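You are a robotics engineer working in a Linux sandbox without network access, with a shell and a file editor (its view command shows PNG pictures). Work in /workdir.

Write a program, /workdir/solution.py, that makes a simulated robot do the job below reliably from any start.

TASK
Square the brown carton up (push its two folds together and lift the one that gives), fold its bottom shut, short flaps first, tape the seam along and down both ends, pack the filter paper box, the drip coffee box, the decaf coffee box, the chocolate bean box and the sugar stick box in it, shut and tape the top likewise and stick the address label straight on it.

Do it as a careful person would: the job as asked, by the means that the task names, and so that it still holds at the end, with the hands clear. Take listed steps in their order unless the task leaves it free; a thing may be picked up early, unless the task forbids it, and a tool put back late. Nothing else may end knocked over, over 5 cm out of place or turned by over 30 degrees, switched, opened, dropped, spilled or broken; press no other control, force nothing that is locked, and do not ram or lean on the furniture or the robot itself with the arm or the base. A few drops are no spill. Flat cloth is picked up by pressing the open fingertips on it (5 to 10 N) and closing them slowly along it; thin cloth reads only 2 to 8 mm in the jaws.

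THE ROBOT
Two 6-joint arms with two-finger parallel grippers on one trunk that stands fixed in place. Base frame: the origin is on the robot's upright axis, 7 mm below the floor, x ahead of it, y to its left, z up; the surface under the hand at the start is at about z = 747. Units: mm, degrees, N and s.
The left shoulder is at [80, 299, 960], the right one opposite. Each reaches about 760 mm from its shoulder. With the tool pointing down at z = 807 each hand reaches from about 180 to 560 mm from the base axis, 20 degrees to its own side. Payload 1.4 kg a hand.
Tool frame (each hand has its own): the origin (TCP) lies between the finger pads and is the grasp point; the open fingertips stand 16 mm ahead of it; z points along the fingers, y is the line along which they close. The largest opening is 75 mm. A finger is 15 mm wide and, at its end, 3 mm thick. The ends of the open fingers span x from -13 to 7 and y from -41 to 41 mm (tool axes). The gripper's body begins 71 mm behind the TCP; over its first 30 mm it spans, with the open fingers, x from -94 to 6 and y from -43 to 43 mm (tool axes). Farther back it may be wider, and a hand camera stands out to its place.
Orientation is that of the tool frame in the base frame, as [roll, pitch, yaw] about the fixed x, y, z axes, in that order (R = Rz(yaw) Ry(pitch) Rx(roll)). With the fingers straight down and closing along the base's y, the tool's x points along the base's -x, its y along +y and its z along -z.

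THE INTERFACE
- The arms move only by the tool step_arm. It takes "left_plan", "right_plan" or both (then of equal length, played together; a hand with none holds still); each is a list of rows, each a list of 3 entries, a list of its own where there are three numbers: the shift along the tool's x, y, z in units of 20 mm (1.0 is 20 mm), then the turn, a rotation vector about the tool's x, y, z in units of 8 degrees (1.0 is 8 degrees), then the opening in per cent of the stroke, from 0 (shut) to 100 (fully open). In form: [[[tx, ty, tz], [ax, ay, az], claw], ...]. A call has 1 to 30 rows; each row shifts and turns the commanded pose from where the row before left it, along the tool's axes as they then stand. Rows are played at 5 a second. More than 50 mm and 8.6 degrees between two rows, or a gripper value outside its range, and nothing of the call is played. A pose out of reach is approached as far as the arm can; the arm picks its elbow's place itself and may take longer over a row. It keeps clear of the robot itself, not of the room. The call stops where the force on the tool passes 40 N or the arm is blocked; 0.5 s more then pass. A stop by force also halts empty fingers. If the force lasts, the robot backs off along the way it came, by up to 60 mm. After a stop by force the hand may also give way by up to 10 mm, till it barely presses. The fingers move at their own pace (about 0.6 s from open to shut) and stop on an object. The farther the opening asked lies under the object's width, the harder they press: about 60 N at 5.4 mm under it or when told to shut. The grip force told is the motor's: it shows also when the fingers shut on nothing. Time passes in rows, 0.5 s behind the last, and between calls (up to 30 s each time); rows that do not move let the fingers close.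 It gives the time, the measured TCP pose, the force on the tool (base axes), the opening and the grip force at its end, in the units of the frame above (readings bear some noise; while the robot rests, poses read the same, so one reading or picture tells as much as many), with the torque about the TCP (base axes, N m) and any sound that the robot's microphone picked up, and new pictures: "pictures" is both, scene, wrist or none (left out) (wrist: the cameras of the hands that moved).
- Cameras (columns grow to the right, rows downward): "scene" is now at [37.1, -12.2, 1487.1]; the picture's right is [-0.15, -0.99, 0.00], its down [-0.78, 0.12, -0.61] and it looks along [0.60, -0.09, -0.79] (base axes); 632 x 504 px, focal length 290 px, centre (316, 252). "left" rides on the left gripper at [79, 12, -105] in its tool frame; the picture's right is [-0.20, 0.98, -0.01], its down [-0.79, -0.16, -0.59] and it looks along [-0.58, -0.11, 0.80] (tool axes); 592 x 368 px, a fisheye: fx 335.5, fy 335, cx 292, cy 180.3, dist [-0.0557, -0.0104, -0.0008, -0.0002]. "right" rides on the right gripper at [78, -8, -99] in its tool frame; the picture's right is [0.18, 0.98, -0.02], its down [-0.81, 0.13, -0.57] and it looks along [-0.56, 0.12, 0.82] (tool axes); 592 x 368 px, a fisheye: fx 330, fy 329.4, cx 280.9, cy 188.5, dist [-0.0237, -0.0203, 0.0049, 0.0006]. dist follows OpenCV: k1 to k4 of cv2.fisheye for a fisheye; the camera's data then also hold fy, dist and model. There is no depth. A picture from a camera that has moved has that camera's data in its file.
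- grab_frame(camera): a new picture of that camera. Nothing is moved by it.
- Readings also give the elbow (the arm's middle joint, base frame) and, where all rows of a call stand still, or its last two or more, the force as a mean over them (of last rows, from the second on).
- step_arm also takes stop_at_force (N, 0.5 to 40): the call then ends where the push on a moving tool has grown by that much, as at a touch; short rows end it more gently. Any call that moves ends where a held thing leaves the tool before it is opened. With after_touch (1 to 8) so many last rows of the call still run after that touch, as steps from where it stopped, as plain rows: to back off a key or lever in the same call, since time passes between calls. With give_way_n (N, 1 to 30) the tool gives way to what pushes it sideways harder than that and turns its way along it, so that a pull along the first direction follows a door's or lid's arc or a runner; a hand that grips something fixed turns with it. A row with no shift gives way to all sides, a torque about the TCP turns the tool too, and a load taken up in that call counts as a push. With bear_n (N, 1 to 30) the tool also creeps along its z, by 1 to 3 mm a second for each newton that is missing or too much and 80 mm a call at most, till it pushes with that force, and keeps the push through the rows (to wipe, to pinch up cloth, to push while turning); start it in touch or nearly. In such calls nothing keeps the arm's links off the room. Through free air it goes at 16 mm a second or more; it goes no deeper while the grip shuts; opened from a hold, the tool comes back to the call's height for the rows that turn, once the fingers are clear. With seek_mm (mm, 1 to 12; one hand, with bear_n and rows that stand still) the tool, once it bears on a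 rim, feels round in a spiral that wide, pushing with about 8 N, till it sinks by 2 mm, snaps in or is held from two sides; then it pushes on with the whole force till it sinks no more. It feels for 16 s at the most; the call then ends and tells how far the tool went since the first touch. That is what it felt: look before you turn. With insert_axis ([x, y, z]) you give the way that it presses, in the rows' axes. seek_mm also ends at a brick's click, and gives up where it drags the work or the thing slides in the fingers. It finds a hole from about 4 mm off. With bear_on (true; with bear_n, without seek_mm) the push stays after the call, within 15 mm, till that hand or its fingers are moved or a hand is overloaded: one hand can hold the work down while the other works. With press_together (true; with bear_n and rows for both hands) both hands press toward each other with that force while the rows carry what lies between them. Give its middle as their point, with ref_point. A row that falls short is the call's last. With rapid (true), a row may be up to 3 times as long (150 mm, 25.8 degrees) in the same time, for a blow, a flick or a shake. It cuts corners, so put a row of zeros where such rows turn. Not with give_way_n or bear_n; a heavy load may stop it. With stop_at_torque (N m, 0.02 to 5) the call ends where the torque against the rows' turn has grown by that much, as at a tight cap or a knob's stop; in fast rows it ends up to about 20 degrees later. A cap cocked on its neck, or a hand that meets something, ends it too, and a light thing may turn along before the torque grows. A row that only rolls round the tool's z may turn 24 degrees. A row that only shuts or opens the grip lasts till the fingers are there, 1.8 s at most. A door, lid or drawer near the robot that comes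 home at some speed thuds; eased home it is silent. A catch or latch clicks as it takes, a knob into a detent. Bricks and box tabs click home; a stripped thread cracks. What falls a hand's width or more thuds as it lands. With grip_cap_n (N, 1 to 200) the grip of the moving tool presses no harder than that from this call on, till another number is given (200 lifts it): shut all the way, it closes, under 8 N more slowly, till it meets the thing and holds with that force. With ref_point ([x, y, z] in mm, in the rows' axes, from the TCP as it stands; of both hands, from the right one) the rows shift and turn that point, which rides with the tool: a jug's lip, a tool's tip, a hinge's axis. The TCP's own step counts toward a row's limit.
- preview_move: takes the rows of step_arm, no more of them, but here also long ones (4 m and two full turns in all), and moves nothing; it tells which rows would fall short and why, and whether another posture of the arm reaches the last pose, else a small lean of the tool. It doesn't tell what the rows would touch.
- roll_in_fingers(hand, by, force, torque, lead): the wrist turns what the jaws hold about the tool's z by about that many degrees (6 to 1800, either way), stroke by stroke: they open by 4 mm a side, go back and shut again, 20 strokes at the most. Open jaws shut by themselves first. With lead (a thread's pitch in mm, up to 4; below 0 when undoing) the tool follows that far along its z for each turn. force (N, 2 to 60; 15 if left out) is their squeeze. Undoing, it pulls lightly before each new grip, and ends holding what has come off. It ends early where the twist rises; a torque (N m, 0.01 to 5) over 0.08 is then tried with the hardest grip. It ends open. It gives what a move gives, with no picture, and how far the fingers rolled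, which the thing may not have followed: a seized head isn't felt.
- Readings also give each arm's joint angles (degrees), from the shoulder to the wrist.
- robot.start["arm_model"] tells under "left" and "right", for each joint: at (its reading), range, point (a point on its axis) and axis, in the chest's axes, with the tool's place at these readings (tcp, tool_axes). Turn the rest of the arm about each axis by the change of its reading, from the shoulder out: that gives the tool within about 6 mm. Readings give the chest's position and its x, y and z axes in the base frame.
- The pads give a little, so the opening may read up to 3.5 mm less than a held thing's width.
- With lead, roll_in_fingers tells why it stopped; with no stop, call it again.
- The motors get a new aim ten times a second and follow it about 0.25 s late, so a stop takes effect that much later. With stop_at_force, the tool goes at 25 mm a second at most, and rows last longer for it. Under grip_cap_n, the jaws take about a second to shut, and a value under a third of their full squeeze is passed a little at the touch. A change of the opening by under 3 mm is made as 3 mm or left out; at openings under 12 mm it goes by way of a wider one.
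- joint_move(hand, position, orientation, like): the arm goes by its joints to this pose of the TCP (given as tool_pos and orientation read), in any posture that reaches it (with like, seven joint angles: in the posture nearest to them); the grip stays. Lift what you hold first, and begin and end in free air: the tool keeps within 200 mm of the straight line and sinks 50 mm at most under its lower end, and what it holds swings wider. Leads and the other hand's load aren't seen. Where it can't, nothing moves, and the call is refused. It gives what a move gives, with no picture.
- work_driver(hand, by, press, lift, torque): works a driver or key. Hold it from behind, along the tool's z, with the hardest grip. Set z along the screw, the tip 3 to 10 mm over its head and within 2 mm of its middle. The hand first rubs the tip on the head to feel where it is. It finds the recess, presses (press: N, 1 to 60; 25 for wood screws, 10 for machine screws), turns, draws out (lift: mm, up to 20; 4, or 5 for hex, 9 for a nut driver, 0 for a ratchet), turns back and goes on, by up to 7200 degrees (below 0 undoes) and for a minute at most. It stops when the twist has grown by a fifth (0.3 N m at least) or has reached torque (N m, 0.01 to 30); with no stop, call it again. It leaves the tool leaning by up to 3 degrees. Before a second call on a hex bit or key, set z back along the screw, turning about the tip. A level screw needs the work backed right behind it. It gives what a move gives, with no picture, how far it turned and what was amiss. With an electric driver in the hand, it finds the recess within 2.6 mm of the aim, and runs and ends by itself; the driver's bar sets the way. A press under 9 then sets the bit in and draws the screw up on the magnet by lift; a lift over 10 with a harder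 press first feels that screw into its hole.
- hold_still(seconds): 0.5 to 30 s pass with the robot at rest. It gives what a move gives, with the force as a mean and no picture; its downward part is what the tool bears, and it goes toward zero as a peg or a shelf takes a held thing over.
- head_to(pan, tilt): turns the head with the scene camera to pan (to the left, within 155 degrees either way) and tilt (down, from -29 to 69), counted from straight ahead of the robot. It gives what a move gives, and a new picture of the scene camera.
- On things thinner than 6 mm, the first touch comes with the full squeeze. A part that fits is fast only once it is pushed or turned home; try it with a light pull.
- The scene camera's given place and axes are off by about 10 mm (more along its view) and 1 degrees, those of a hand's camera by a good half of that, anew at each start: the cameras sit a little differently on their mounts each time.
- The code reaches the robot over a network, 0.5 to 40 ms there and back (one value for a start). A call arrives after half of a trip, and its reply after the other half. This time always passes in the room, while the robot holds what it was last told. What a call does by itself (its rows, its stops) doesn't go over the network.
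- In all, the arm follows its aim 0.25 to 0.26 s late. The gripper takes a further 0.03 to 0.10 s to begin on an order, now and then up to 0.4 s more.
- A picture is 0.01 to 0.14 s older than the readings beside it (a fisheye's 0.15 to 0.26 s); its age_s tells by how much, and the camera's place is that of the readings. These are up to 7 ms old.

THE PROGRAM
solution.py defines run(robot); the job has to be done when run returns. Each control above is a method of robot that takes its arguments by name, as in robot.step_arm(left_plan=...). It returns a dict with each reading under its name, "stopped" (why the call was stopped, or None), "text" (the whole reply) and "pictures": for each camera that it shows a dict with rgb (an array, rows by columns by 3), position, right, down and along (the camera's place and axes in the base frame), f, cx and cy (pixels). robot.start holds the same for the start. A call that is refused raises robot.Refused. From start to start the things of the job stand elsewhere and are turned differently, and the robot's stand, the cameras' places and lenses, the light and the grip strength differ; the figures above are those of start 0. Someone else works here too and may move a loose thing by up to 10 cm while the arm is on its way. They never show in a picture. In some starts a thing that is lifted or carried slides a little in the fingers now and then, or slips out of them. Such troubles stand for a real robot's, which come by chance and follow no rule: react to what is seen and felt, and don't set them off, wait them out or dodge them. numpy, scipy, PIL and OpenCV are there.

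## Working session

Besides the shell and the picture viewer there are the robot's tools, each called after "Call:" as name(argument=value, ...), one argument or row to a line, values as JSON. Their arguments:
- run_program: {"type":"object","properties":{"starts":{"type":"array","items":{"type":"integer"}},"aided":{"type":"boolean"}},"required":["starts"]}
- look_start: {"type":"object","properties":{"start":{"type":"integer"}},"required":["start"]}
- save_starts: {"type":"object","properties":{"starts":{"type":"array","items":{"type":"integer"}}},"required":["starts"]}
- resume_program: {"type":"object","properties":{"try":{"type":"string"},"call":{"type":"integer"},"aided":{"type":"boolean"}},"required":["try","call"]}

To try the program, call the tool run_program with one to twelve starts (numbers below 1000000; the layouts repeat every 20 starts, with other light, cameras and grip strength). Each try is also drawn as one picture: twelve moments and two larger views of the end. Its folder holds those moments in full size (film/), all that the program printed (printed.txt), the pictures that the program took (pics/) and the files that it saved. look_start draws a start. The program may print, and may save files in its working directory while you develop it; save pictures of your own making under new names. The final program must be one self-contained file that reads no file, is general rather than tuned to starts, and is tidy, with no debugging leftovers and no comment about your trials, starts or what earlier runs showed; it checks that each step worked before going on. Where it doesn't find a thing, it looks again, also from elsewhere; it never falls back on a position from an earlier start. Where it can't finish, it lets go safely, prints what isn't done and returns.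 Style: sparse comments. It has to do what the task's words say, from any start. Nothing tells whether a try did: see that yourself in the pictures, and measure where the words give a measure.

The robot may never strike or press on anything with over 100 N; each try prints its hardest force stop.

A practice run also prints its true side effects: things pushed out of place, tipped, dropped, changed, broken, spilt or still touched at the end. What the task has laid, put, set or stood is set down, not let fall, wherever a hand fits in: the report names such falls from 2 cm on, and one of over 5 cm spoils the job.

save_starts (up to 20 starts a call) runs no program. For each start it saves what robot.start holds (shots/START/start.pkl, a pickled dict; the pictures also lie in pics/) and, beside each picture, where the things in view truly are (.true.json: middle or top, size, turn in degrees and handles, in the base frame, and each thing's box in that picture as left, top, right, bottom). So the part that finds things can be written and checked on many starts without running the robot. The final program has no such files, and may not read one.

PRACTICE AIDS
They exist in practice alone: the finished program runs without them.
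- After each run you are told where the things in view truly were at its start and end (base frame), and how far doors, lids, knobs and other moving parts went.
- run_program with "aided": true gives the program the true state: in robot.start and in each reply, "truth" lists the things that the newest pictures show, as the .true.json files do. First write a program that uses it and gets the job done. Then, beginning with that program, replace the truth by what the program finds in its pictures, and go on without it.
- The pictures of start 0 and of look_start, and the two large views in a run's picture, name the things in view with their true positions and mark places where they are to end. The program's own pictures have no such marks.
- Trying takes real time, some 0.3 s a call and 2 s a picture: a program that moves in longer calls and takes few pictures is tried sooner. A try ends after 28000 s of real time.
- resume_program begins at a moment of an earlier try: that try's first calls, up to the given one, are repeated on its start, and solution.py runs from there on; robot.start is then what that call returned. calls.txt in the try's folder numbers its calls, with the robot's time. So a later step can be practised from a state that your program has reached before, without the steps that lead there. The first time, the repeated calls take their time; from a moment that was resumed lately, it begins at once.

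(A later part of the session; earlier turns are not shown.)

Call:
run_program(
  starts=[1,2,4,5,6,7,8,9],
  aided=true,
)

```text
start 1: the program ran to its end; ended at 84 s after 58 calls; force stops 0; side effects: none; picture: runs/014_start1/film.png
truly, at the start (base frame, mm): brown carton middle [354.0, 103.0, 742.0], turned -84.0 degrees; filter paper box middle [308.0, 304.0, 754.0], turned 111.0 degrees; brown carton inside top [310.0, 98.0, 818.0], turned -84.0 degrees; drip coffee box middle [225.0, 457.0, 760.0], turned -135.0 degrees; decaf coffee box middle [415.0, 260.0, 760.0], turned 167.0 degrees; chocolate bean box middle [363.0, 435.0, 757.0], turned 42.0 degrees; sugar stick box middle [210.0, 302.0, 755.0], turned -25.0 degrees; address label middle [371.0, -383.0, 815.0], turned -84.0 degrees; brown carton back bottom flap middle [281.0, -55.0, 751.0], turned to 0.0 degrees (shut 90.0, open 0.0); brown carton front bottom flap middle [266.0, 94.0, 742.0], turned to 0.0 degrees (shut 90.0, open 0.0); brown carton left bottom flap middle [266.0, 129.0, 748.0], turned to 0.0 degrees (shut 90.0, open 0.0); brown carton back wall middle [369.0, -46.0, 751.0], turned to 178.0 degrees (shut 90.0, open 0.0); brown carton left wall middle [351.0, 138.0, 748.0], turned to 2.0 degrees (shut 90.0, open 0.0); brown carton back top flap middle [458.0, -38.0, 751.0], turned to 0.0 degrees (shut 90.0, open 0.0); brown carton front top flap middle [443.0, 112.0, 742.0], turned to 0.0 degrees (shut 90.0, open 0.0); brown carton left top flap middle [435.0, 146.0, 748.0], turned to 0.0 degrees (shut 90.0, open 0.0)
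truly, at the end (base frame, mm): brown carton middle [354.0, 103.0, 742.0], turned -84.0 degrees; filter paper box middle [308.0, 304.0, 754.0], turned 111.0 degrees; brown carton inside top [310.0, 98.0, 818.0], turned -84.0 degrees; decaf coffee box middle [415.0, 260.0, 760.0], turned 167.0 degrees; chocolate bean box middle [363.0, 435.0, 757.0], turned 42.0 degrees; address label middle [371.0, -383.0, 815.0], turned -84.0 degrees; label feeder middle [404.0, -380.0, 777.0], turned -84.0 degrees; red tape gun middle [430.0, -232.0, 769.0], turned 4.0 degrees; riser knob middle [491.0, -708.0, 749.0], turned -84.0 degrees; brown carton left wall middle [351.0, 138.0, 748.0], turned to 2.0 degrees (shut 90.0, open 0.0); brown carton left bottom flap middle [266.0, 129.0, 748.0], turned to 0.0 degrees (shut 90.0, open 0.0); roast sample tin middle [409.0, -795.0, 771.0], turned -84.0 degrees; brown carton left top flap middle [435.0, 146.0, 748.0], turned to 0.0 degrees (shut 90.0, open 0.0); riser post middle [576.0, -706.0, 801.0], turned -84.0 degrees; riser knob middle [496.0, -760.0, 749.0], turned -84.0 degrees; brown carton right bottom flap middle [288.0, -90.0, 744.0], turned to -0.0 degrees (shut 90.0, open 0.0)
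truly, parts that move: brown carton back bottom flap turns from 90 (shut) to 0 (open) degrees: 0 at the start, 0 to 0 on the way, 0 at the end; brown carton front bottom flap turns from 90 (shut) to 0 (open) degrees: 0 at the start, 0 to 0 on the way, 0 at the end; brown carton left bottom flap turns from 90 (shut) to 0 (open) degrees: 0 at the start, 0 to 0 on the way, 0 at the end; brown carton back wall turns from 90 (shut) to 0 (open) degrees: 178 at the start, 178 to 178 on the way, 178 at the end; brown carton left wall turns from 90 (shut) to 0 (open) degrees: 2 at the start, 2 to 2 on the way, 2 at the end; brown carton back top flap turns from 90 (shut) to 0 (open) degrees: 0 at the start, 0 to 0 on the way, 0 at the end; brown carton front top flap turns from 90 (shut) to 0 (open) degrees: 0 at the start, 0 to 0 on the way, 0 at the end; brown carton left top flap turns from 90 (shut) to 0 (open) degrees: 0 at the start, 0 to 0 on the way, 0 at the end

start 2: the program ran to its end; ended at 83 s after 58 calls; force stops 0; side effects: none; picture: runs/014_start2/film.png
truly, at the start (base frame, mm): brown carton middle [474.0, 69.0, 732.0], turned -86.0 degrees; filter paper box middle [576.0, 374.0, 744.0], turned -96.0 degrees; brown carton inside top [429.0, 66.0, 809.0], turned -86.0 degrees; drip coffee box middle [398.0, 393.0, 750.0], turned 10.0 degrees; decaf coffee box middle [638.0, 207.0, 750.0], turned 67.0 degrees; chocolate bean box middle [309.0, 209.0, 747.0], turned 112.0 degrees; sugar stick box middle [455.0, 257.0, 745.0], turned 112.0 degrees; address label middle [472.0, -417.0, 805.0], turned -86.0 degrees; brown carton back bottom flap middle [394.0, -86.0, 741.0], turned to 0.0 degrees (shut 90.0, open 0.0); brown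 carton left bottom flap middle [387.0, 98.0, 739.0], turned to 0.0 degrees (shut 90.0, open 0.0); brown carton front bottom flap middle [385.0, 63.0, 732.0], turned to 0.0 degrees (shut 90.0, open 0.0); brown carton left wall middle [471.0, 104.0, 739.0], turned to 2.0 degrees (shut 90.0, open 0.0); brown carton back wall middle [483.0, -81.0, 741.0], turned to 178.0 degrees (shut 90.0, open 0.0); brown carton left top flap middle [556.0, 109.0, 739.0], turned to 0.0 degrees (shut 90.0, open 0.0); brown carton front top flap middle [562.0, 74.0, 732.0], turned to 0.0 degrees (shut 90.0, open 0.0); brown carton back top flap middle [571.0, -76.0, 741.0], turned to 0.0 degrees (shut 90.0, open 0.0)
truly, at the end (base frame, mm): brown carton middle [474.0, 69.0, 732.0], turned -86.0 degrees; filter paper box middle [576.0, 374.0, 744.0], turned -96.0 degrees; brown carton inside top [429.0, 66.0, 809.0], turned -86.0 degrees; drip coffee box middle [398.0, 393.0, 750.0], turned 10.0 degrees; decaf coffee box middle [638.0, 207.0, 750.0], turned 67.0 degrees; chocolate bean box middle [309.0, 209.0, 747.0], turned 112.0 degrees; sugar stick box middle [455.0, 257.0, 745.0], turned 112.0 degrees; address label middle [472.0, -417.0, 805.0], turned -86.0 degrees; label feeder middle [504.0, -415.0, 768.0], turned -86.0 degrees; red tape gun middle [533.0, -271.0, 759.0], turned -4.0 degrees; brown carton right bottom flap middle [400.0, -121.0, 735.0], turned to -0.0 degrees (shut 90.0, open 0.0); brown carton left bottom flap middle [387.0, 98.0, 739.0], turned to 0.0 degrees (shut 90.0, open 0.0); size sign middle [572.0, 732.0, 765.0], turned -62.0 degrees; brown carton back bottom flap middle [394.0, -86.0, 741.0], turned to 0.0 degrees (shut 90.0, open 0.0)
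truly, parts that move: brown carton back bottom flap turns from 90 (shut) to 0 (open) degrees: 0 at the start, 0 to 0 on the way, 0 at the end; brown carton left bottom flap turns from 90 (shut) to 0 (open) degrees: 0 at the start, 0 to 0 on the way, 0 at the end; brown carton front bottom flap turns from 90 (shut) to 0 (open) degrees: 0 at the start, 0 to 0 on the way, 0 at the end; brown carton left wall turns from 90 (shut) to 0 (open) degrees: 2 at the start, 2 to 2 on the way, 2 at the end; brown carton back wall turns from 90 (shut) to 0 (open) degrees: 178 at the start, 178 to 178 on the way, 178 at the end; brown carton left top flap turns from 90 (shut) to 0 (open) degrees: 0 at the start, 0 to 0 on the way, 0 at the end; brown carton front top flap turns from 90 (shut) to 0 (open) degrees: 0 at the start, 0 to 0 on the way, 0 at the end; brown carton back top flap turns from 90 (shut) to 0 (open) degrees: 0 at the start, 0 to 0 on the way, 0 at the end

start 4: the program ran to its end; ended at 83 s after 58 calls; force stops 0; side effects: none; picture: runs/014_start4/film.png
truly, at the start (base frame, mm): brown carton middle [341.0, 190.0, 732.0], turned -76.0 degrees; filter paper box middle [581.0, 535.0, 745.0], turned -145.0 degrees; brown carton inside top [297.0, 180.0, 809.0], turned -76.0 degrees; drip coffee box middle [589.0, 383.0, 751.0], turned 47.0 degrees; decaf coffee box middle [331.0, 420.0, 751.0], turned 13.0 degrees; chocolate bean box middle [456.0, 446.0, 748.0], turned -18.0 degrees; sugar stick box middle [461.0, 378.0, 746.0], turned 176.0 degrees; address label middle [306.0, -327.0, 806.0], turned -80.0 degrees; brown carton back bottom flap middle [291.0, 23.0, 742.0], turned to 0.0 degrees (shut 90.0, open 0.0);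 brown carton back wall middle [377.0, 45.0, 742.0], turned to 178.0 degrees (shut 90.0, open 0.0); brown carton front bottom flap middle [254.0, 169.0, 732.0], turned to 0.0 degrees (shut 90.0, open 0.0); brown carton back top flap middle [463.0, 66.0, 742.0], turned to 0.0 degrees (shut 90.0, open 0.0); brown carton left bottom flap middle [250.0, 204.0, 739.0], turned to 0.0 degrees (shut 90.0, open 0.0); brown carton left wall middle [332.0, 224.0, 739.0], turned to 2.0 degrees (shut 90.0, open 0.0); red tape gun middle [466.0, -151.0, 760.0], turned -11.0 degrees; brown carton front top flap middle [427.0, 212.0, 732.0], turned to 0.0 degrees (shut 90.0, open 0.0)
truly, at the end (base frame, mm): brown carton middle [341.0, 190.0, 732.0], turned -76.0 degrees; filter paper box middle [581.0, 535.0, 745.0], turned -145.0 degrees; brown carton inside top [297.0, 180.0, 809.0], turned -76.0 degrees; drip coffee box middle [589.0, 383.0, 751.0], turned 47.0 degrees; decaf coffee box middle [331.0, 420.0, 751.0], turned 13.0 degrees; chocolate bean box middle [456.0, 446.0, 748.0], turned -18.0 degrees; sugar stick box middle [461.0, 378.0, 746.0], turned 176.0 degrees; address label middle [306.0, -327.0, 806.0], turned -80.0 degrees; label feeder middle [338.0, -322.0, 768.0], turned -80.0 degrees; roast sample tin middle [417.0, -635.0, 762.0], turned -89.0 degrees; brown carton left wall middle [332.0, 224.0, 739.0], turned to 2.0 degrees (shut 90.0, open 0.0); brown carton left top flap middle [415.0, 245.0, 739.0], turned to 0.0 degrees (shut 90.0, open 0.0); roast sample tin middle [418.0, -710.0, 762.0], turned -89.0 degrees; brown carton left bottom flap middle [250.0, 204.0, 739.0], turned to 0.0 degrees (shut 90.0, open 0.0); riser knob middle [507.0, -629.0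, 740.0], turned -89.0 degrees; brown carton front top flap middle [427.0, 212.0, 732.0], turned to 0.0 degrees (shut 90.0, open 0.0)
truly, parts that move: brown carton back bottom flap turns from 90 (shut) to 0 (open) degrees: 0 at the start, 0 to 0 on the way, 0 at the end; brown carton back wall turns from 90 (shut) to 0 (open) degrees: 178 at the start, 178 to 178 on the way, 178 at the end; brown carton front bottom flap turns from 90 (shut) to 0 (open) degrees: 0 at the start, 0 to 0 on the way, 0 at the end; brown carton back top flap turns from 90 (shut) to 0 (open) degrees: 0 at the start, 0 to 0 on the way, 0 at the end; brown carton left bottom flap turns from 90 (shut) to 0 (open) degrees: 0 at the start, 0 to 0 on the way, 0 at the end; brown carton left wall turns from 90 (shut) to 0 (open) degrees: 2 at the start, 2 to 2 on the way, 2 at the end; brown carton front top flap turns from 90 (shut) to 0 (open) degrees: 0 at the start, 0 to 0 on the way, 0 at the end; brown carton left top flap turns from 90 (shut) to 0 (open) degrees: 0 at the start, 0 to 0 on the way, 0 at the end

start 5: the program ran to its end; ended at 83 s after 58 calls; force stops 0; side effects: none; picture: runs/014_start5/film.png
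truly, at the start (base frame, mm): brown carton middle [448.0, -3.0, 739.0], turned -103.0 degrees; filter paper box middle [717.0, 216.0, 751.0], turned 69.0 degrees; brown carton inside top [405.0, 7.0, 816.0], turned -103.0 degrees; drip coffee box middle [381.0, 185.0, 757.0], turned -86.0 degrees; decaf coffee box middle [511.0, 231.0, 757.0], turned 34.0 degrees; chocolate bean box middle [672.0, 30.0, 754.0], turned 59.0 degrees; sugar stick box middle [629.0, -82.0, 752.0], turned 164.0 degrees; address label middle [453.0, -534.0, 812.0], turned -120.0 degrees; brown carton back bottom flap middle [329.0, -130.0, 748.0], turned to 0.0 degrees (shut 90.0, open 0.0); brown carton right bottom flap middle [325.0, -165.0, 742.0], turned to -0.0 degrees (shut 90.0, open 0.0); brown carton back wall middle [415.0, -149.0, 748.0], turned to 178.0 degrees (shut 90.0, open 0.0); brown carton front bottom flap middle [362.0, 16.0, 739.0], turned to 0.0 degrees (shut 90.0, open 0.0); brown carton left bottom flap middle [373.0, 50.0, 746.0], turned to 0.0 degrees (shut 90.0, open 0.0); brown carton back top flap middle [502.0, -169.0, 748.0], turned to 0.0 degrees (shut 90.0, open 0.0); brown carton left wall middle [456.0, 31.0, 746.0], turned to 2.0 degrees (shut 90.0, open 0.0); brown carton front top flap middle [535.0, -23.0, 739.0], turned to 0.0 degrees (shut 90.0, open 0.0)
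truly, at the end (base frame, mm): brown carton middle [448.0, -3.0, 739.0], turned -103.0 degrees; filter paper box middle [717.0, 216.0, 751.0], turned 69.0 degrees; brown carton inside top [405.0, 7.0, 816.0], turned -103.0 degrees; drip coffee box middle [381.0, 185.0, 757.0], turned -86.0 degrees; decaf coffee box middle [511.0, 231.0, 757.0], turned 34.0 degrees; chocolate bean box middle [672.0, 30.0, 754.0], turned 59.0 degrees; sugar stick box middle [629.0, -82.0, 752.0], turned 164.0 degrees; address label middle [453.0, -534.0, 812.0], turned -120.0 degrees; label feeder middle [481.0, -551.0, 775.0], turned -120.0 degrees; red tape gun middle [486.0, -361.0, 766.0], turned -12.0 degrees; brown carton right bottom flap middle [325.0, -165.0, 742.0], turned to -0.0 degrees (shut 90.0, open 0.0); brown carton right wall middle [407.0, -184.0, 742.0], turned to 2.0 degrees (shut 90.0, open 0.0); slate coaster middle [509.0, 678.0, 741.0], turned -33.0 degrees; brown carton right top flap middle [490.0, -203.0, 742.0], turned to -0.0 degrees (shut 90.0, open 0.0); brown carton back bottom flap middle [329.0, -130.0, 748.0], turned to 0.0 degrees (shut 90.0, open 0.0); brown carton back wall middle [415.0, -149.0, 748.0], turned to 178.0 degrees (shut 90.0, open 0.0)
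truly, parts that move: brown carton back bottom flap turns from 90 (shut) to 0 (open) degrees: 0 at the start, 0 to 0 on the way, 0 at the end; brown carton right bottom flap turns from 90 (shut) to 0 (open) degrees: -0 at the start, -0 to -0 on the way, -0 at the end; brown carton back wall turns from 90 (shut) to 0 (open) degrees: 178 at the start, 178 to 178 on the way, 178 at the end; brown carton front bottom flap turns from 90 (shut) to 0 (open) degrees: 0 at the start, 0 to 0 on the way, 0 at the end; brown carton left bottom flap turns from 90 (shut) to 0 (open) degrees: 0 at the start, 0 to 0 on the way, 0 at the end; brown carton back top flap turns from 90 (shut) to 0 (open) degrees: 0 at the start, 0 to 0 on the way, 0 at the end; brown carton left wall turns from 90 (shut) to 0 (open) degrees: 2 at the start, 2 to 2 on the way, 2 at the end; brown carton front top flap turns from 90 (shut) to 0 (open) degrees: 0 at the start, 0 to 0 on the way, 0 at the end

start 6: the program ran to its end; ended at 85 s after 58 calls; force stops 0; side effects: none; picture: runs/014_start6/film.png
truly, at the start (base frame, mm): brown carton middle [364.0, 28.0, 746.0], turned -81.0 degrees; filter paper box middle [612.0, 305.0, 758.0], turned 68.0 degrees; brown carton inside top [320.0, 21.0, 823.0], turned -81.0 degrees; drip coffee box middle [251.0, 254.0, 764.0], turned 71.0 degrees; decaf coffee box middle [486.0, 280.0, 764.0], turned 80.0 degrees; chocolate bean box middle [557.0, -51.0, 761.0], turned -75.0 degrees; sugar stick box middle [367.0, 349.0, 759.0], turned -88.0 degrees; address label middle [323.0, -442.0, 820.0], turned -118.0 degrees; brown carton back bottom flap middle [299.0, -134.0, 755.0], turned to 0.0 degrees (shut 90.0, open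 0.0); brown carton front bottom flap middle [276.0, 14.0, 746.0], turned to 0.0 degrees (shut 90.0, open 0.0); brown carton back wall middle [387.0, -121.0, 755.0], turned to 178.0 degrees (shut 90.0, open 0.0); brown carton left bottom flap middle [275.0, 50.0, 753.0], turned to 0.0 degrees (shut 90.0, open 0.0); brown carton left wall middle [359.0, 62.0, 753.0], turned to 2.0 degrees (shut 90.0, open 0.0); slate coaster middle [382.0, 660.0, 748.0], turned 44.0 degrees; brown carton back top flap middle [475.0, -107.0, 755.0], turned to 0.0 degrees (shut 90.0, open 0.0); brown carton front top flap middle [452.0, 41.0, 746.0], turned to 0.0 degrees (shut 90.0, open 0.0)
truly, at the end (base frame, mm): brown carton middle [364.0, 28.0, 746.0], turned -81.0 degrees; filter paper box middle [612.0, 305.0, 758.0], turned 68.0 degrees; brown carton inside top [320.0, 21.0, 823.0], turned -81.0 degrees; drip coffee box middle [251.0, 254.0, 764.0], turned 71.0 degrees; decaf coffee box middle [486.0, 280.0, 764.0], turned 80.0 degrees; chocolate bean box middle [557.0, -51.0, 761.0], turned -75.0 degrees; sugar stick box middle [367.0, 349.0, 759.0], turned -88.0 degrees; address label middle [323.0, -442.0, 820.0], turned -118.0 degrees; label feeder middle [352.0, -458.0, 782.0], turned -118.0 degrees; red tape gun middle [397.0, -282.0, 773.0], turned -10.0 degrees; roast sample tin middle [327.0, -772.0, 775.0], turned -91.0 degrees; brown carton right bottom flap middle [308.0, -168.0, 749.0], turned to -0.0 degrees (shut 90.0, open 0.0); brown carton right wall middle [392.0, -156.0, 749.0], turned to 2.0 degrees (shut 90.0, open 0.0); brown carton back bottom flap middle [299.0, -134.0, 755.0], turned to 0.0 degrees (shut 90.0, open 0.0); size sign middle [539.0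, 708.0, 779.0], turned -100.0 degrees; riser post middle [502.0, -778.0, 806.0], turned -91.0 degrees
truly, parts that move: brown carton back bottom flap turns from 90 (shut) to 0 (open) degrees: 0 at the start, 0 to 0 on the way, 0 at the end; brown carton front bottom flap turns from 90 (shut) to 0 (open) degrees: 0 at the start, 0 to 0 on the way, 0 at the end; brown carton back wall turns from 90 (shut) to 0 (open) degrees: 178 at the start, 178 to 178 on the way, 178 at the end; brown carton left bottom flap turns from 90 (shut) to 0 (open) degrees: 0 at the start, 0 to 0 on the way, 0 at the end; brown carton left wall turns from 90 (shut) to 0 (open) degrees: 2 at the start, 2 to 2 on the way, 2 at the end; brown carton back top flap turns from 90 (shut) to 0 (open) degrees: 0 at the start, 0 to 0 on the way, 0 at the end; brown carton front top flap turns from 90 (shut) to 0 (open) degrees: 0 at the start, 0 to 0 on the way, 0 at the end; brown carton left top flap turns from 90 (shut) to 0 (open) degrees: 0 at the start, 0 to 0 on the way, 0 at the end

start 7: the program ran to its end; ended at 82 s after 58 calls; force stops 0; side effects: none; picture: runs/014_start7/film.png
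truly, at the start (base frame, mm): filter paper box middle [532.0, 593.0, 747.0], turned 11.0 degrees; brown carton inside top [494.0, 243.0, 812.0], turned -117.0 degrees; drip coffee box middle [362.0, 331.0, 753.0], turned 91.0 degrees; decaf coffee box middle [548.0, 450.0, 753.0], turned -42.0 degrees; chocolate bean box middle [418.0, 573.0, 750.0], turned -76.0 degrees; sugar stick box middle [717.0, 562.0, 748.0], turned -6.0 degrees; address label middle [415.0, -304.0, 808.0], turned -100.0 degrees; brown carton right bottom flap middle [373.0, 98.0, 738.0], turned to -0.0 degrees (shut 90.0, open 0.0); brown carton back bottom flap middle [386.0, 131.0, 744.0], turned to 0.0 degrees (shut 90.0, open 0.0); brown carton right wall middle [448.0, 58.0, 738.0], turned to 2.0 degrees (shut 90.0, open 0.0); brown carton left bottom flap middle [474.0, 293.0, 741.0], turned to 0.0 degrees (shut 90.0, open 0.0); brown carton front bottom flap middle [454.0, 264.0, 735.0], turned to 0.0 degrees (shut 90.0, open 0.0); brown carton back wall middle [464.0, 90.0, 744.0], turned to 178.0 degrees (shut 90.0, open 0.0); brown carton left wall middle [549.0, 254.0, 741.0], turned to 2.0 degrees (shut 90.0, open 0.0); brown carton back top flap middle [543.0, 49.0, 744.0], turned to 0.0 degrees (shut 90.0, open 0.0); red tape gun middle [556.0, -143.0, 762.0], turned -24.0 degrees
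truly, at the end (base frame, mm): filter paper box middle [532.0, 593.0, 747.0], turned 11.0 degrees; brown carton inside top [494.0, 243.0, 812.0], turned -117.0 degrees; drip coffee box middle [362.0, 331.0, 753.0], turned 91.0 degrees; decaf coffee box middle [548.0, 450.0, 753.0], turned -42.0 degrees; chocolate bean box middle [418.0, 573.0, 750.0], turned -76.0 degrees; sugar stick box middle [717.0, 562.0, 748.0], turned -6.0 degrees; address label middle [415.0, -304.0, 808.0], turned -100.0 degrees; label feeder middle [448.0, -310.0, 771.0], turned -100.0 degrees; roast sample tin middle [479.0, -610.0, 764.0], turned -90.0 degrees; brown carton left bottom flap middle [474.0, 293.0, 741.0], turned to 0.0 degrees (shut 90.0, open 0.0); brown carton front bottom flap middle [454.0, 264.0, 735.0], turned to 0.0 degrees (shut 90.0, open 0.0); roast sample tin middle [479.0, -685.0, 764.0], turned -90.0 degrees; riser knob middle [569.0, -606.0, 742.0], turned -90.0 degrees; brown carton left wall middle [549.0, 254.0, 741.0], turned to 2.0 degrees (shut 90.0, open 0.0); roast sample tin middle [479.0, -760.0, 764.0], turned -90.0 degrees; riser knob middle [569.0, -659.0, 742.0], turned -90.0 degrees
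truly, parts that move: brown carton right bottom flap turns from 90 (shut) to 0 (open) degrees: -0 at the start, -0 to -0 on the way, -0 at the end; brown carton back bottom flap turns from 90 (shut) to 0 (open) degrees: 0 at the start, 0 to 0 on the way, 0 at the end; brown carton right wall turns from 90 (shut) to 0 (open) degrees: 2 at the start, 2 to 2 on the way, 2 at the end; brown carton left bottom flap turns from 90 (shut) to 0 (open) degrees: 0 at the start, 0 to 0 on the way, 0 at the end; brown carton front bottom flap turns from 90 (shut) to 0 (open) degrees: 0 at the start, 0 to 0 on the way, 0 at the end; brown carton back wall turns from 90 (shut) to 0 (open) degrees: 178 at the start, 178 to 178 on the way, 178 at the end; brown carton left wall turns from 90 (shut) to 0 (open) degrees: 2 at the start, 2 to 2 on the way, 2 at the end; brown carton back top flap turns from 90 (shut) to 0 (open) degrees: 0 at the start, 0 to 0 on the way, 0 at the end

start 8: the program ran to its end; ended at 81 s after 58 calls; force stops 0; side effects: none; picture: runs/014_start8/film.png
truly, at the start (base frame, mm): filter paper box middle [658.0, 33.0, 748.0], turned 79.0 degrees; brown carton inside top [457.0, 193.0, 813.0], turned -115.0 degrees; drip coffee box middle [444.0, 505.0, 754.0], turned -165.0 degrees; decaf coffee box middle [719.0, 417.0, 754.0], turned -49.0 degrees; chocolate bean box middle [692.0, 243.0, 751.0], turned 107.0 degrees; sugar stick box middle [383.0, 409.0, 749.0], turned 69.0 degrees; address label middle [369.0, -383.0, 810.0], turned -115.0 degrees; label feeder middle [399.0, -397.0, 772.0], turned -115.0 degrees; red tape gun middle [465.0, -218.0, 763.0], turned -16.0 degrees; slate coaster middle [482.0, 817.0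, 738.0], turned -3.0 degrees; roast sample tin middle [423.0, -702.0, 765.0], turned -92.0 degrees; riser knob middle [513.0, -701.0, 743.0], turned -92.0 degrees; size sign middle [593.0, 793.0, 769.0], turned -115.0 degrees; brown carton right top flap middle [497.0, -29.0, 739.0], turned to -0.0 degrees (shut 90.0, open 0.0)
truly, at the end (base frame, mm): brown carton middle [498.0, 174.0, 736.0], turned -115.0 degrees; filter paper box middle [658.0, 33.0, 748.0], turned 79.0 degrees; brown carton inside top [457.0, 193.0, 813.0], turned -115.0 degrees; drip coffee box middle [444.0, 505.0, 754.0], turned -165.0 degrees; decaf coffee box middle [719.0, 417.0, 754.0], turned -49.0 degrees; chocolate bean box middle [692.0, 243.0, 751.0], turned 107.0 degrees; sugar stick box middle [383.0, 409.0, 749.0], turned 69.0 degrees; address label middle [369.0, -383.0, 810.0], turned -115.0 degrees; label feeder middle [399.0, -397.0, 772.0], turned -115.0 degrees; brown carton left bottom flap middle [435.0, 242.0, 743.0], turned to 0.0 degrees (shut 90.0, open 0.0); brown carton front bottom flap middle [417.0, 211.0, 736.0], turned to 0.0 degrees (shut 90.0, open 0.0); red tape gun middle [465.0, -218.0, 763.0], turned -16.0 degrees; riser knob middle [513.0, -701.0, 743.0], turned -92.0 degrees; brown carton left wall middle [512.0, 206.0, 743.0], turned to 2.0 degrees (shut 90.0, open 0.0); riser knob middle [511.0, -754.0, 743.0], turned -92.0 degrees; riser post middle [598.0, -711.0, 796.0], turned -92.0 degrees
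truly, parts that move: brown carton right top flap turns from 90 (shut) to 0 (open) degrees: -0 at the start, -0 to -0 on the way, -0 at the end; brown carton left bottom flap turns from 90 (shut) to 0 (open) degrees: 0 at the start, 0 to 0 on the way, 0 at the end; brown carton front bottom flap turns from 90 (shut) to 0 (open) degrees: 0 at the start, 0 to 0 on the way, 0 at the end; brown carton left wall turns from 90 (shut) to 0 (open) degrees: 2 at the start, 2 to 2 on the way, 2 at the end; brown carton back bottom flap turns from 90 (shut) to 0 (open) degrees: 0 at the start, 0 to 0 on the way, 0 at the end; brown carton right bottom flap turns from 90 (shut) to 0 (open) degrees: -0 at the start, -0 to -0 on the way, -0 at the end; brown carton back wall turns from 90 (shut) to 0 (open) degrees: 178 at the start, 178 to 178 on the way, 178 at the end; brown carton left top flap turns from 90 (shut) to 0 (open) degrees: 0 at the start, 0 to 0 on the way, 0 at the end

start 9: the program ran to its end; ended at 82 s after 58 calls; force stops 0; side effects: none; picture: runs/014_start9/film.png
truly, at the start (base frame, mm): brown carton middle [366.0, 93.0, 747.0], turned -99.0 degrees; filter paper box middle [404.0, 397.0, 760.0], turned -178.0 degrees; brown carton inside top [322.0, 100.0, 824.0], turned -99.0 degrees; drip coffee box middle [315.0, 480.0, 766.0], turned -75.0 degrees; decaf coffee box middle [260.0, 307.0, 766.0], turned -156.0 degrees; chocolate bean box middle [590.0, 344.0, 763.0], turned 56.0 degrees; sugar stick box middle [449.0, 294.0, 761.0], turned -65.0 degrees; address label middle [419.0, -400.0, 821.0], turned -72.0 degrees; label feeder middle [450.0, -389.0, 783.0], turned -72.0 degrees; red tape gun middle [472.0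, -210.0, 775.0], turned -4.0 degrees; brown carton left bottom flap middle [288.0, 141.0, 754.0], turned to 0.0 degrees (shut 90.0, open 0.0); brown carton left wall middle [372.0, 128.0, 754.0], turned to 2.0 degrees (shut 90.0, open 0.0); brown carton right wall middle [337.0, -90.0, 750.0], turned to 2.0 degrees (shut 90.0, open 0.0); brown carton front bottom flap middle [278.0, 107.0, 747.0], turned to 0.0 degrees (shut 90.0, open 0.0); brown carton right top flap middle [421.0, -103.0, 750.0], turned to -0.0 degrees (shut 90.0, open 0.0); brown carton right bottom flap middle [253.0, -76.0, 750.0], turned to -0.0 degrees (shut 90.0, open 0.0)
truly, at the end (base frame, mm): brown carton middle [366.0, 93.0, 747.0], turned -99.0 degrees; filter paper box middle [404.0, 397.0, 760.0], turned -178.0 degrees; brown carton inside top [322.0, 100.0, 824.0], turned -99.0 degrees; drip coffee box middle [315.0, 480.0, 766.0], turned -75.0 degrees; decaf coffee box middle [260.0, 307.0, 766.0], turned -156.0 degrees; chocolate bean box middle [590.0, 344.0, 763.0], turned 56.0 degrees; sugar stick box middle [449.0, 294.0, 761.0], turned -65.0 degrees; address label middle [419.0, -400.0, 821.0], turned -72.0 degrees; label feeder middle [450.0, -389.0, 783.0], turned -72.0 degrees; roast sample tin middle [408.0, -715.0, 777.0], turned -87.0 degrees; brown carton left bottom flap middle [288.0, 141.0, 754.0], turned to 0.0 degrees (shut 90.0, open 0.0); red tape gun middle [472.0, -210.0, 775.0], turned -4.0 degrees; riser knob middle [497.0, -706.0, 755.0], turned -87.0 degrees; roast sample tin middle [412.0, -790.0, 777.0], turned -87.0 degrees; brown carton left wall middle [372.0, 128.0, 754.0], turned to 2.0 degrees (shut 90.0, open 0.0); brown carton front bottom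 flap middle [278.0, 107.0, 747.0], turned to 0.0 degrees (shut 90.0, open 0.0)
truly, parts that move: brown carton left bottom flap turns from 90 (shut) to 0 (open) degrees: 0 at the start, 0 to 0 on the way, 0 at the end; brown carton left wall turns from 90 (shut) to 0 (open) degrees: 2 at the start, 2 to 2 on the way, 2 at the end; brown carton right wall turns from 90 (shut) to 0 (open) degrees: 2 at the start, 2 to 2 on the way, 2 at the end; brown carton front bottom flap turns from 90 (shut) to 0 (open) degrees: 0 at the start, 0 to 0 on the way, 0 at the end; brown carton right top flap turns from 90 (shut) to 0 (open) degrees: -0 at the start, -0 to -0 on the way, -0 at the end; brown carton right bottom flap turns from 90 (shut) to 0 (open) degrees: -0 at the start, -0 to -0 on the way, -0 at the end; brown carton back wall turns from 90 (shut) to 0 (open) degrees: 178 at the start, 178 to 178 on the way, 178 at the end; brown carton back top flap turns from 90 (shut) to 0 (open) degrees: 0 at the start, 0 to 0 on the way, 0 at the end
  return _methods._mean(a, axis=axis, dtype=dtype,
  ret = ret.dtype.type(ret / rcount)
```

Call:
run_program(
  starts=[10,11,13,14,15,16,17,19,0,3,12,18],
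  aided=true,
)

```text
start 10: the program ran to its end; ended at 84 s after 58 calls; force stops 0; side effects: none; picture: runs/015_start10/film.png
truly, at the start (base frame, mm): brown carton middle [391.0, 27.0, 733.0], turned -94.0 degrees; filter paper box middle [277.0, 240.0, 745.0], turned 21.0 degrees; brown carton inside top [347.0, 30.0, 809.0], turned -94.0 degrees; drip coffee box middle [318.0, 398.0, 751.0], turned 101.0 degrees; decaf coffee box middle [520.0, 273.0, 751.0], turned -7.0 degrees; chocolate bean box middle [475.0, 165.0, 748.0], turned -22.0 degrees; sugar stick box middle [514.0, 363.0, 746.0], turned 55.0 degrees; address label middle [320.0, -512.0, 806.0], turned -88.0 degrees; brown carton back bottom flap middle [291.0, -116.0, 742.0], turned to 0.0 degrees (shut 90.0, open 0.0); brown carton back wall middle [380.0, -123.0, 742.0], turned to 178.0 degrees (shut 90.0, open 0.0); brown carton front bottom flap middle [303.0, 34.0, 733.0], turned to 0.0 degrees (shut 90.0, open 0.0); brown carton left bottom flap middle [309.0, 68.0, 739.0], turned to 0.0 degrees (shut 90.0, open 0.0); brown carton left wall middle [394.0, 62.0, 739.0], turned to 2.0 degrees (shut 90.0, open 0.0); brown carton back top flap middle [469.0, -129.0, 742.0], turned to 0.0 degrees (shut 90.0, open 0.0); brown carton front top flap middle [480.0, 20.0, 733.0], turned to 0.0 degrees (shut 90.0, open 0.0); brown carton left top flap middle [479.0, 55.0, 739.0], turned to 0.0 degrees (shut 90.0, open 0.0)
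truly, at the end (base frame, mm): brown carton middle [391.0, 27.0, 733.0], turned -94.0 degrees; filter paper box middle [277.0, 240.0, 745.0], turned 21.0 degrees; brown carton inside top [347.0, 30.0, 809.0], turned -94.0 degrees; drip coffee box middle [318.0, 398.0, 751.0], turned 101.0 degrees; decaf coffee box middle [520.0, 273.0, 751.0], turned -7.0 degrees; chocolate bean box middle [475.0, 165.0, 748.0], turned -22.0 degrees; sugar stick box middle [514.0, 363.0, 746.0], turned 55.0 degrees; address label middle [320.0, -512.0, 806.0], turned -88.0 degrees; label feeder middle [353.0, -510.0, 768.0], turned -88.0 degrees; red tape gun middle [348.0, -298.0, 760.0], turned -3.0 degrees; slate coaster middle [395.0, 657.0, 735.0], turned -47.0 degrees; size sign middle [567.0, 644.0, 766.0], turned -78.0 degrees; brown carton right bottom flap middle [293.0, -151.0, 735.0], turned to -0.0 degrees (shut 90.0, open 0.0); roast sample tin middle [231.0, -794.0, 762.0], turned -96.0 degrees; brown carton right wall middle [377.0, -158.0, 735.0], turned to 2.0 degrees (shut 90.0, open 0.0); riser knob middle [321.0, -800.0, 740.0], turned -96.0 degrees
truly, parts that move: brown carton back bottom flap turns from 90 (shut) to 0 (open) degrees: 0 at the start, 0 to 0 on the way, 0 at the end; brown carton back wall turns from 90 (shut) to 0 (open) degrees: 178 at the start, 178 to 178 on the way, 178 at the end; brown carton front bottom flap turns from 90 (shut) to 0 (open) degrees: 0 at the start, 0 to 0 on the way, 0 at the end; brown carton left bottom flap turns from 90 (shut) to 0 (open) degrees: 0 at the start, 0 to 0 on the way, 0 at the end; brown carton left wall turns from 90 (shut) to 0 (open) degrees: 2 at the start, 2 to 2 on the way, 2 at the end;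 brown carton back top flap turns from 90 (shut) to 0 (open) degrees: 0 at the start, 0 to 0 on the way, 0 at the end; brown carton front top flap turns from 90 (shut) to 0 (open) degrees: 0 at the start, 0 to 0 on the way, 0 at the end; brown carton left top flap turns from 90 (shut) to 0 (open) degrees: 0 at the start, 0 to 0 on the way, 0 at the end

start 11: the program ran to its end; ended at 83 s after 58 calls; force stops 0; side effects: none; picture: runs/015_start11/film.png
truly, at the start (base frame, mm): brown carton middle [444.0, 29.0, 745.0], turned -73.0 degrees; filter paper box middle [346.0, 245.0, 757.0], turned -111.0 degrees; brown carton inside top [401.0, 16.0, 821.0], turned -73.0 degrees; drip coffee box middle [657.0, 179.0, 763.0], turned -15.0 degrees; decaf coffee box middle [597.0, 368.0, 763.0], turned -159.0 degrees; chocolate bean box middle [489.0, 391.0, 760.0], turned 97.0 degrees; sugar stick box middle [518.0, 215.0, 758.0], turned 179.0 degrees; address label middle [537.0, -470.0, 818.0], turned -102.0 degrees; brown carton front bottom flap middle [359.0, 2.0, 745.0], turned to 0.0 degrees (shut 90.0, open 0.0); brown carton left bottom flap middle [352.0, 37.0, 751.0], turned to 0.0 degrees (shut 90.0, open 0.0); brown carton back bottom flap middle [403.0, -141.0, 754.0], turned to 0.0 degrees (shut 90.0, open 0.0); slate coaster middle [421.0, 711.0, 747.0], turned -52.0 degrees; brown carton left wall middle [434.0, 62.0, 751.0], turned to 2.0 degrees (shut 90.0, open 0.0); brown carton back wall middle [488.0, -115.0, 754.0], turned to 178.0 degrees (shut 90.0, open 0.0); brown carton left top flap middle [515.0, 87.0, 751.0], turned to 0.0 degrees (shut 90.0, open 0.0); brown carton front top flap middle [529.0, 55.0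, 745.0], turned to 0.0 degrees (shut 90.0, open 0.0)
truly, at the end (base frame, mm): brown carton middle [444.0, 29.0, 745.0], turned -73.0 degrees; filter paper box middle [346.0, 245.0, 757.0], turned -111.0 degrees; brown carton inside top [401.0, 16.0, 821.0], turned -73.0 degrees; drip coffee box middle [657.0, 179.0, 763.0], turned -15.0 degrees; decaf coffee box middle [597.0, 368.0, 763.0], turned -159.0 degrees; chocolate bean box middle [489.0, 391.0, 760.0], turned 97.0 degrees; sugar stick box middle [518.0, 215.0, 758.0], turned 179.0 degrees; address label middle [537.0, -470.0, 818.0], turned -102.0 degrees; label feeder middle [570.0, -477.0, 780.0], turned -102.0 degrees; red tape gun middle [493.0, -291.0, 772.0], turned 3.0 degrees; slate coaster middle [421.0, 711.0, 747.0], turned -52.0 degrees; brown carton right bottom flap middle [417.0, -173.0, 747.0], turned to -0.0 degrees (shut 90.0, open 0.0); brown carton back bottom flap middle [403.0, -141.0, 754.0], turned to 0.0 degrees (shut 90.0, open 0.0); roast sample tin middle [396.0, -780.0, 774.0], turned -92.0 degrees; brown carton back wall middle [488.0, -115.0, 754.0], turned to 178.0 degrees (shut 90.0, open 0.0)
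truly, parts that move: brown carton front bottom flap turns from 90 (shut) to 0 (open) degrees: 0 at the start, 0 to 0 on the way, 0 at the end; brown carton left bottom flap turns from 90 (shut) to 0 (open) degrees: 0 at the start, 0 to 0 on the way, 0 at the end; brown carton back bottom flap turns from 90 (shut) to 0 (open) degrees: 0 at the start, 0 to 0 on the way, 0 at the end; brown carton left wall turns from 90 (shut) to 0 (open) degrees: 2 at the start, 2 to 2 on the way, 2 at the end; brown carton back wall turns from 90 (shut) to 0 (open) degrees: 178 at the start, 178 to 178 on the way, 178 at the end; brown carton left top flap turns from 90 (shut) to 0 (open) degrees: 0 at the start, 0 to 0 on the way, 0 at the end; brown carton front top flap turns from 90 (shut) to 0 (open) degrees: 0 at the start, 0 to 0 on the way, 0 at the end; brown carton back top flap turns from 90 (shut) to 0 (open) degrees: 0 at the start, 0 to 0 on the way, 0 at the end

start 13: the program ran to its end; ended at 83 s after 58 calls; force stops 0; side effects: none; picture: runs/015_start13/film.png
truly, at the start (base frame, mm): brown carton middle [428.0, 175.0, 733.0], turned -72.0 degrees; filter paper box middle [425.0, 499.0, 745.0], turned -152.0 degrees; brown carton inside top [385.0, 161.0, 809.0], turned -72.0 degrees; drip coffee box middle [292.0, 434.0, 751.0], turned -10.0 degrees; decaf coffee box middle [433.0, 380.0, 751.0], turned 36.0 degrees; chocolate bean box middle [568.0, 323.0, 748.0], turned 143.0 degrees; sugar stick box middle [235.0, 265.0, 746.0], turned 68.0 degrees; address label middle [380.0, -372.0, 806.0], turned -72.0 degrees; label feeder middle [412.0, -362.0, 768.0], turned -72.0 degrees; red tape gun middle [466.0, -186.0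, 760.0], turned 15.0 degrees; brown carton left bottom flap middle [336.0, 182.0, 739.0], turned to 0.0 degrees (shut 90.0, open 0.0); brown carton left wall middle [417.0, 208.0, 739.0], turned to 2.0 degrees (shut 90.0, open 0.0); roast sample tin middle [416.0, -670.0, 762.0], turned -86.0 degrees; riser knob middle [506.0, -660.0, 740.0], turned -86.0 degrees; brown carton front bottom flap middle [343.0, 148.0, 733.0], turned to 0.0 degrees (shut 90.0, open 0.0); brown carton left top flap middle [498.0, 235.0, 739.0], turned to 0.0 degrees (shut 90.0, open 0.0)
truly, at the end (base frame, mm): brown carton middle [428.0, 175.0, 733.0], turned -72.0 degrees; filter paper box middle [425.0, 499.0, 745.0], turned -152.0 degrees; brown carton inside top [385.0, 161.0, 809.0], turned -72.0 degrees; drip coffee box middle [292.0, 434.0, 751.0], turned -10.0 degrees; decaf coffee box middle [433.0, 380.0, 751.0], turned 36.0 degrees; chocolate bean box middle [568.0, 323.0, 748.0], turned 143.0 degrees; address label middle [380.0, -372.0, 806.0], turned -72.0 degrees; label feeder middle [412.0, -362.0, 768.0], turned -72.0 degrees; roast sample tin middle [416.0, -670.0, 762.0], turned -86.0 degrees; brown carton left bottom flap middle [336.0, 182.0, 739.0], turned to 0.0 degrees (shut 90.0, open 0.0); brown carton left wall middle [417.0, 208.0, 739.0], turned to 2.0 degrees (shut 90.0, open 0.0); riser knob middle [506.0, -660.0, 740.0], turned -86.0 degrees; brown carton left top flap middle [498.0, 235.0, 739.0], turned to 0.0 degrees (shut 90.0, open 0.0); brown carton front bottom flap middle [343.0, 148.0, 733.0], turned to 0.0 degrees (shut 90.0, open 0.0); riser knob middle [509.0, -713.0, 740.0], turned -86.0 degrees; riser post middle [591.0, -661.0, 792.0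], turned -86.0 degrees
truly, parts that move: brown carton left bottom flap turns from 90 (shut) to 0 (open) degrees: 0 at the start, 0 to 0 on the way, 0 at the end; brown carton left wall turns from 90 (shut) to 0 (open) degrees: 2 at the start, 2 to 2 on the way, 2 at the end; brown carton front bottom flap turns from 90 (shut) to 0 (open) degrees: 0 at the start, 0 to 0 on the way, 0 at the end; brown carton left top flap turns from 90 (shut) to 0 (open) degrees: 0 at the start, 0 to 0 on the way, 0 at the end; brown carton front top flap turns from 90 (shut) to 0 (open) degrees: 0 at the start, 0 to 0 on the way, 0 at the end; brown carton back bottom flap turns from 90 (shut) to 0 (open) degrees: 0 at the start, 0 to 0 on the way, 0 at the end; brown carton back top flap turns from 90 (shut) to 0 (open) degrees: 0 at the start, 0 to 0 on the way, 0 at the end; brown carton back wall turns from 90 (shut) to 0 (open) degrees: 178 at the start, 178 to 178 on the way, 178 at the end

start 14: the program ran to its end; ended at 83 s after 58 calls; force stops 0; side effects: none; picture: runs/015_start14/film.png
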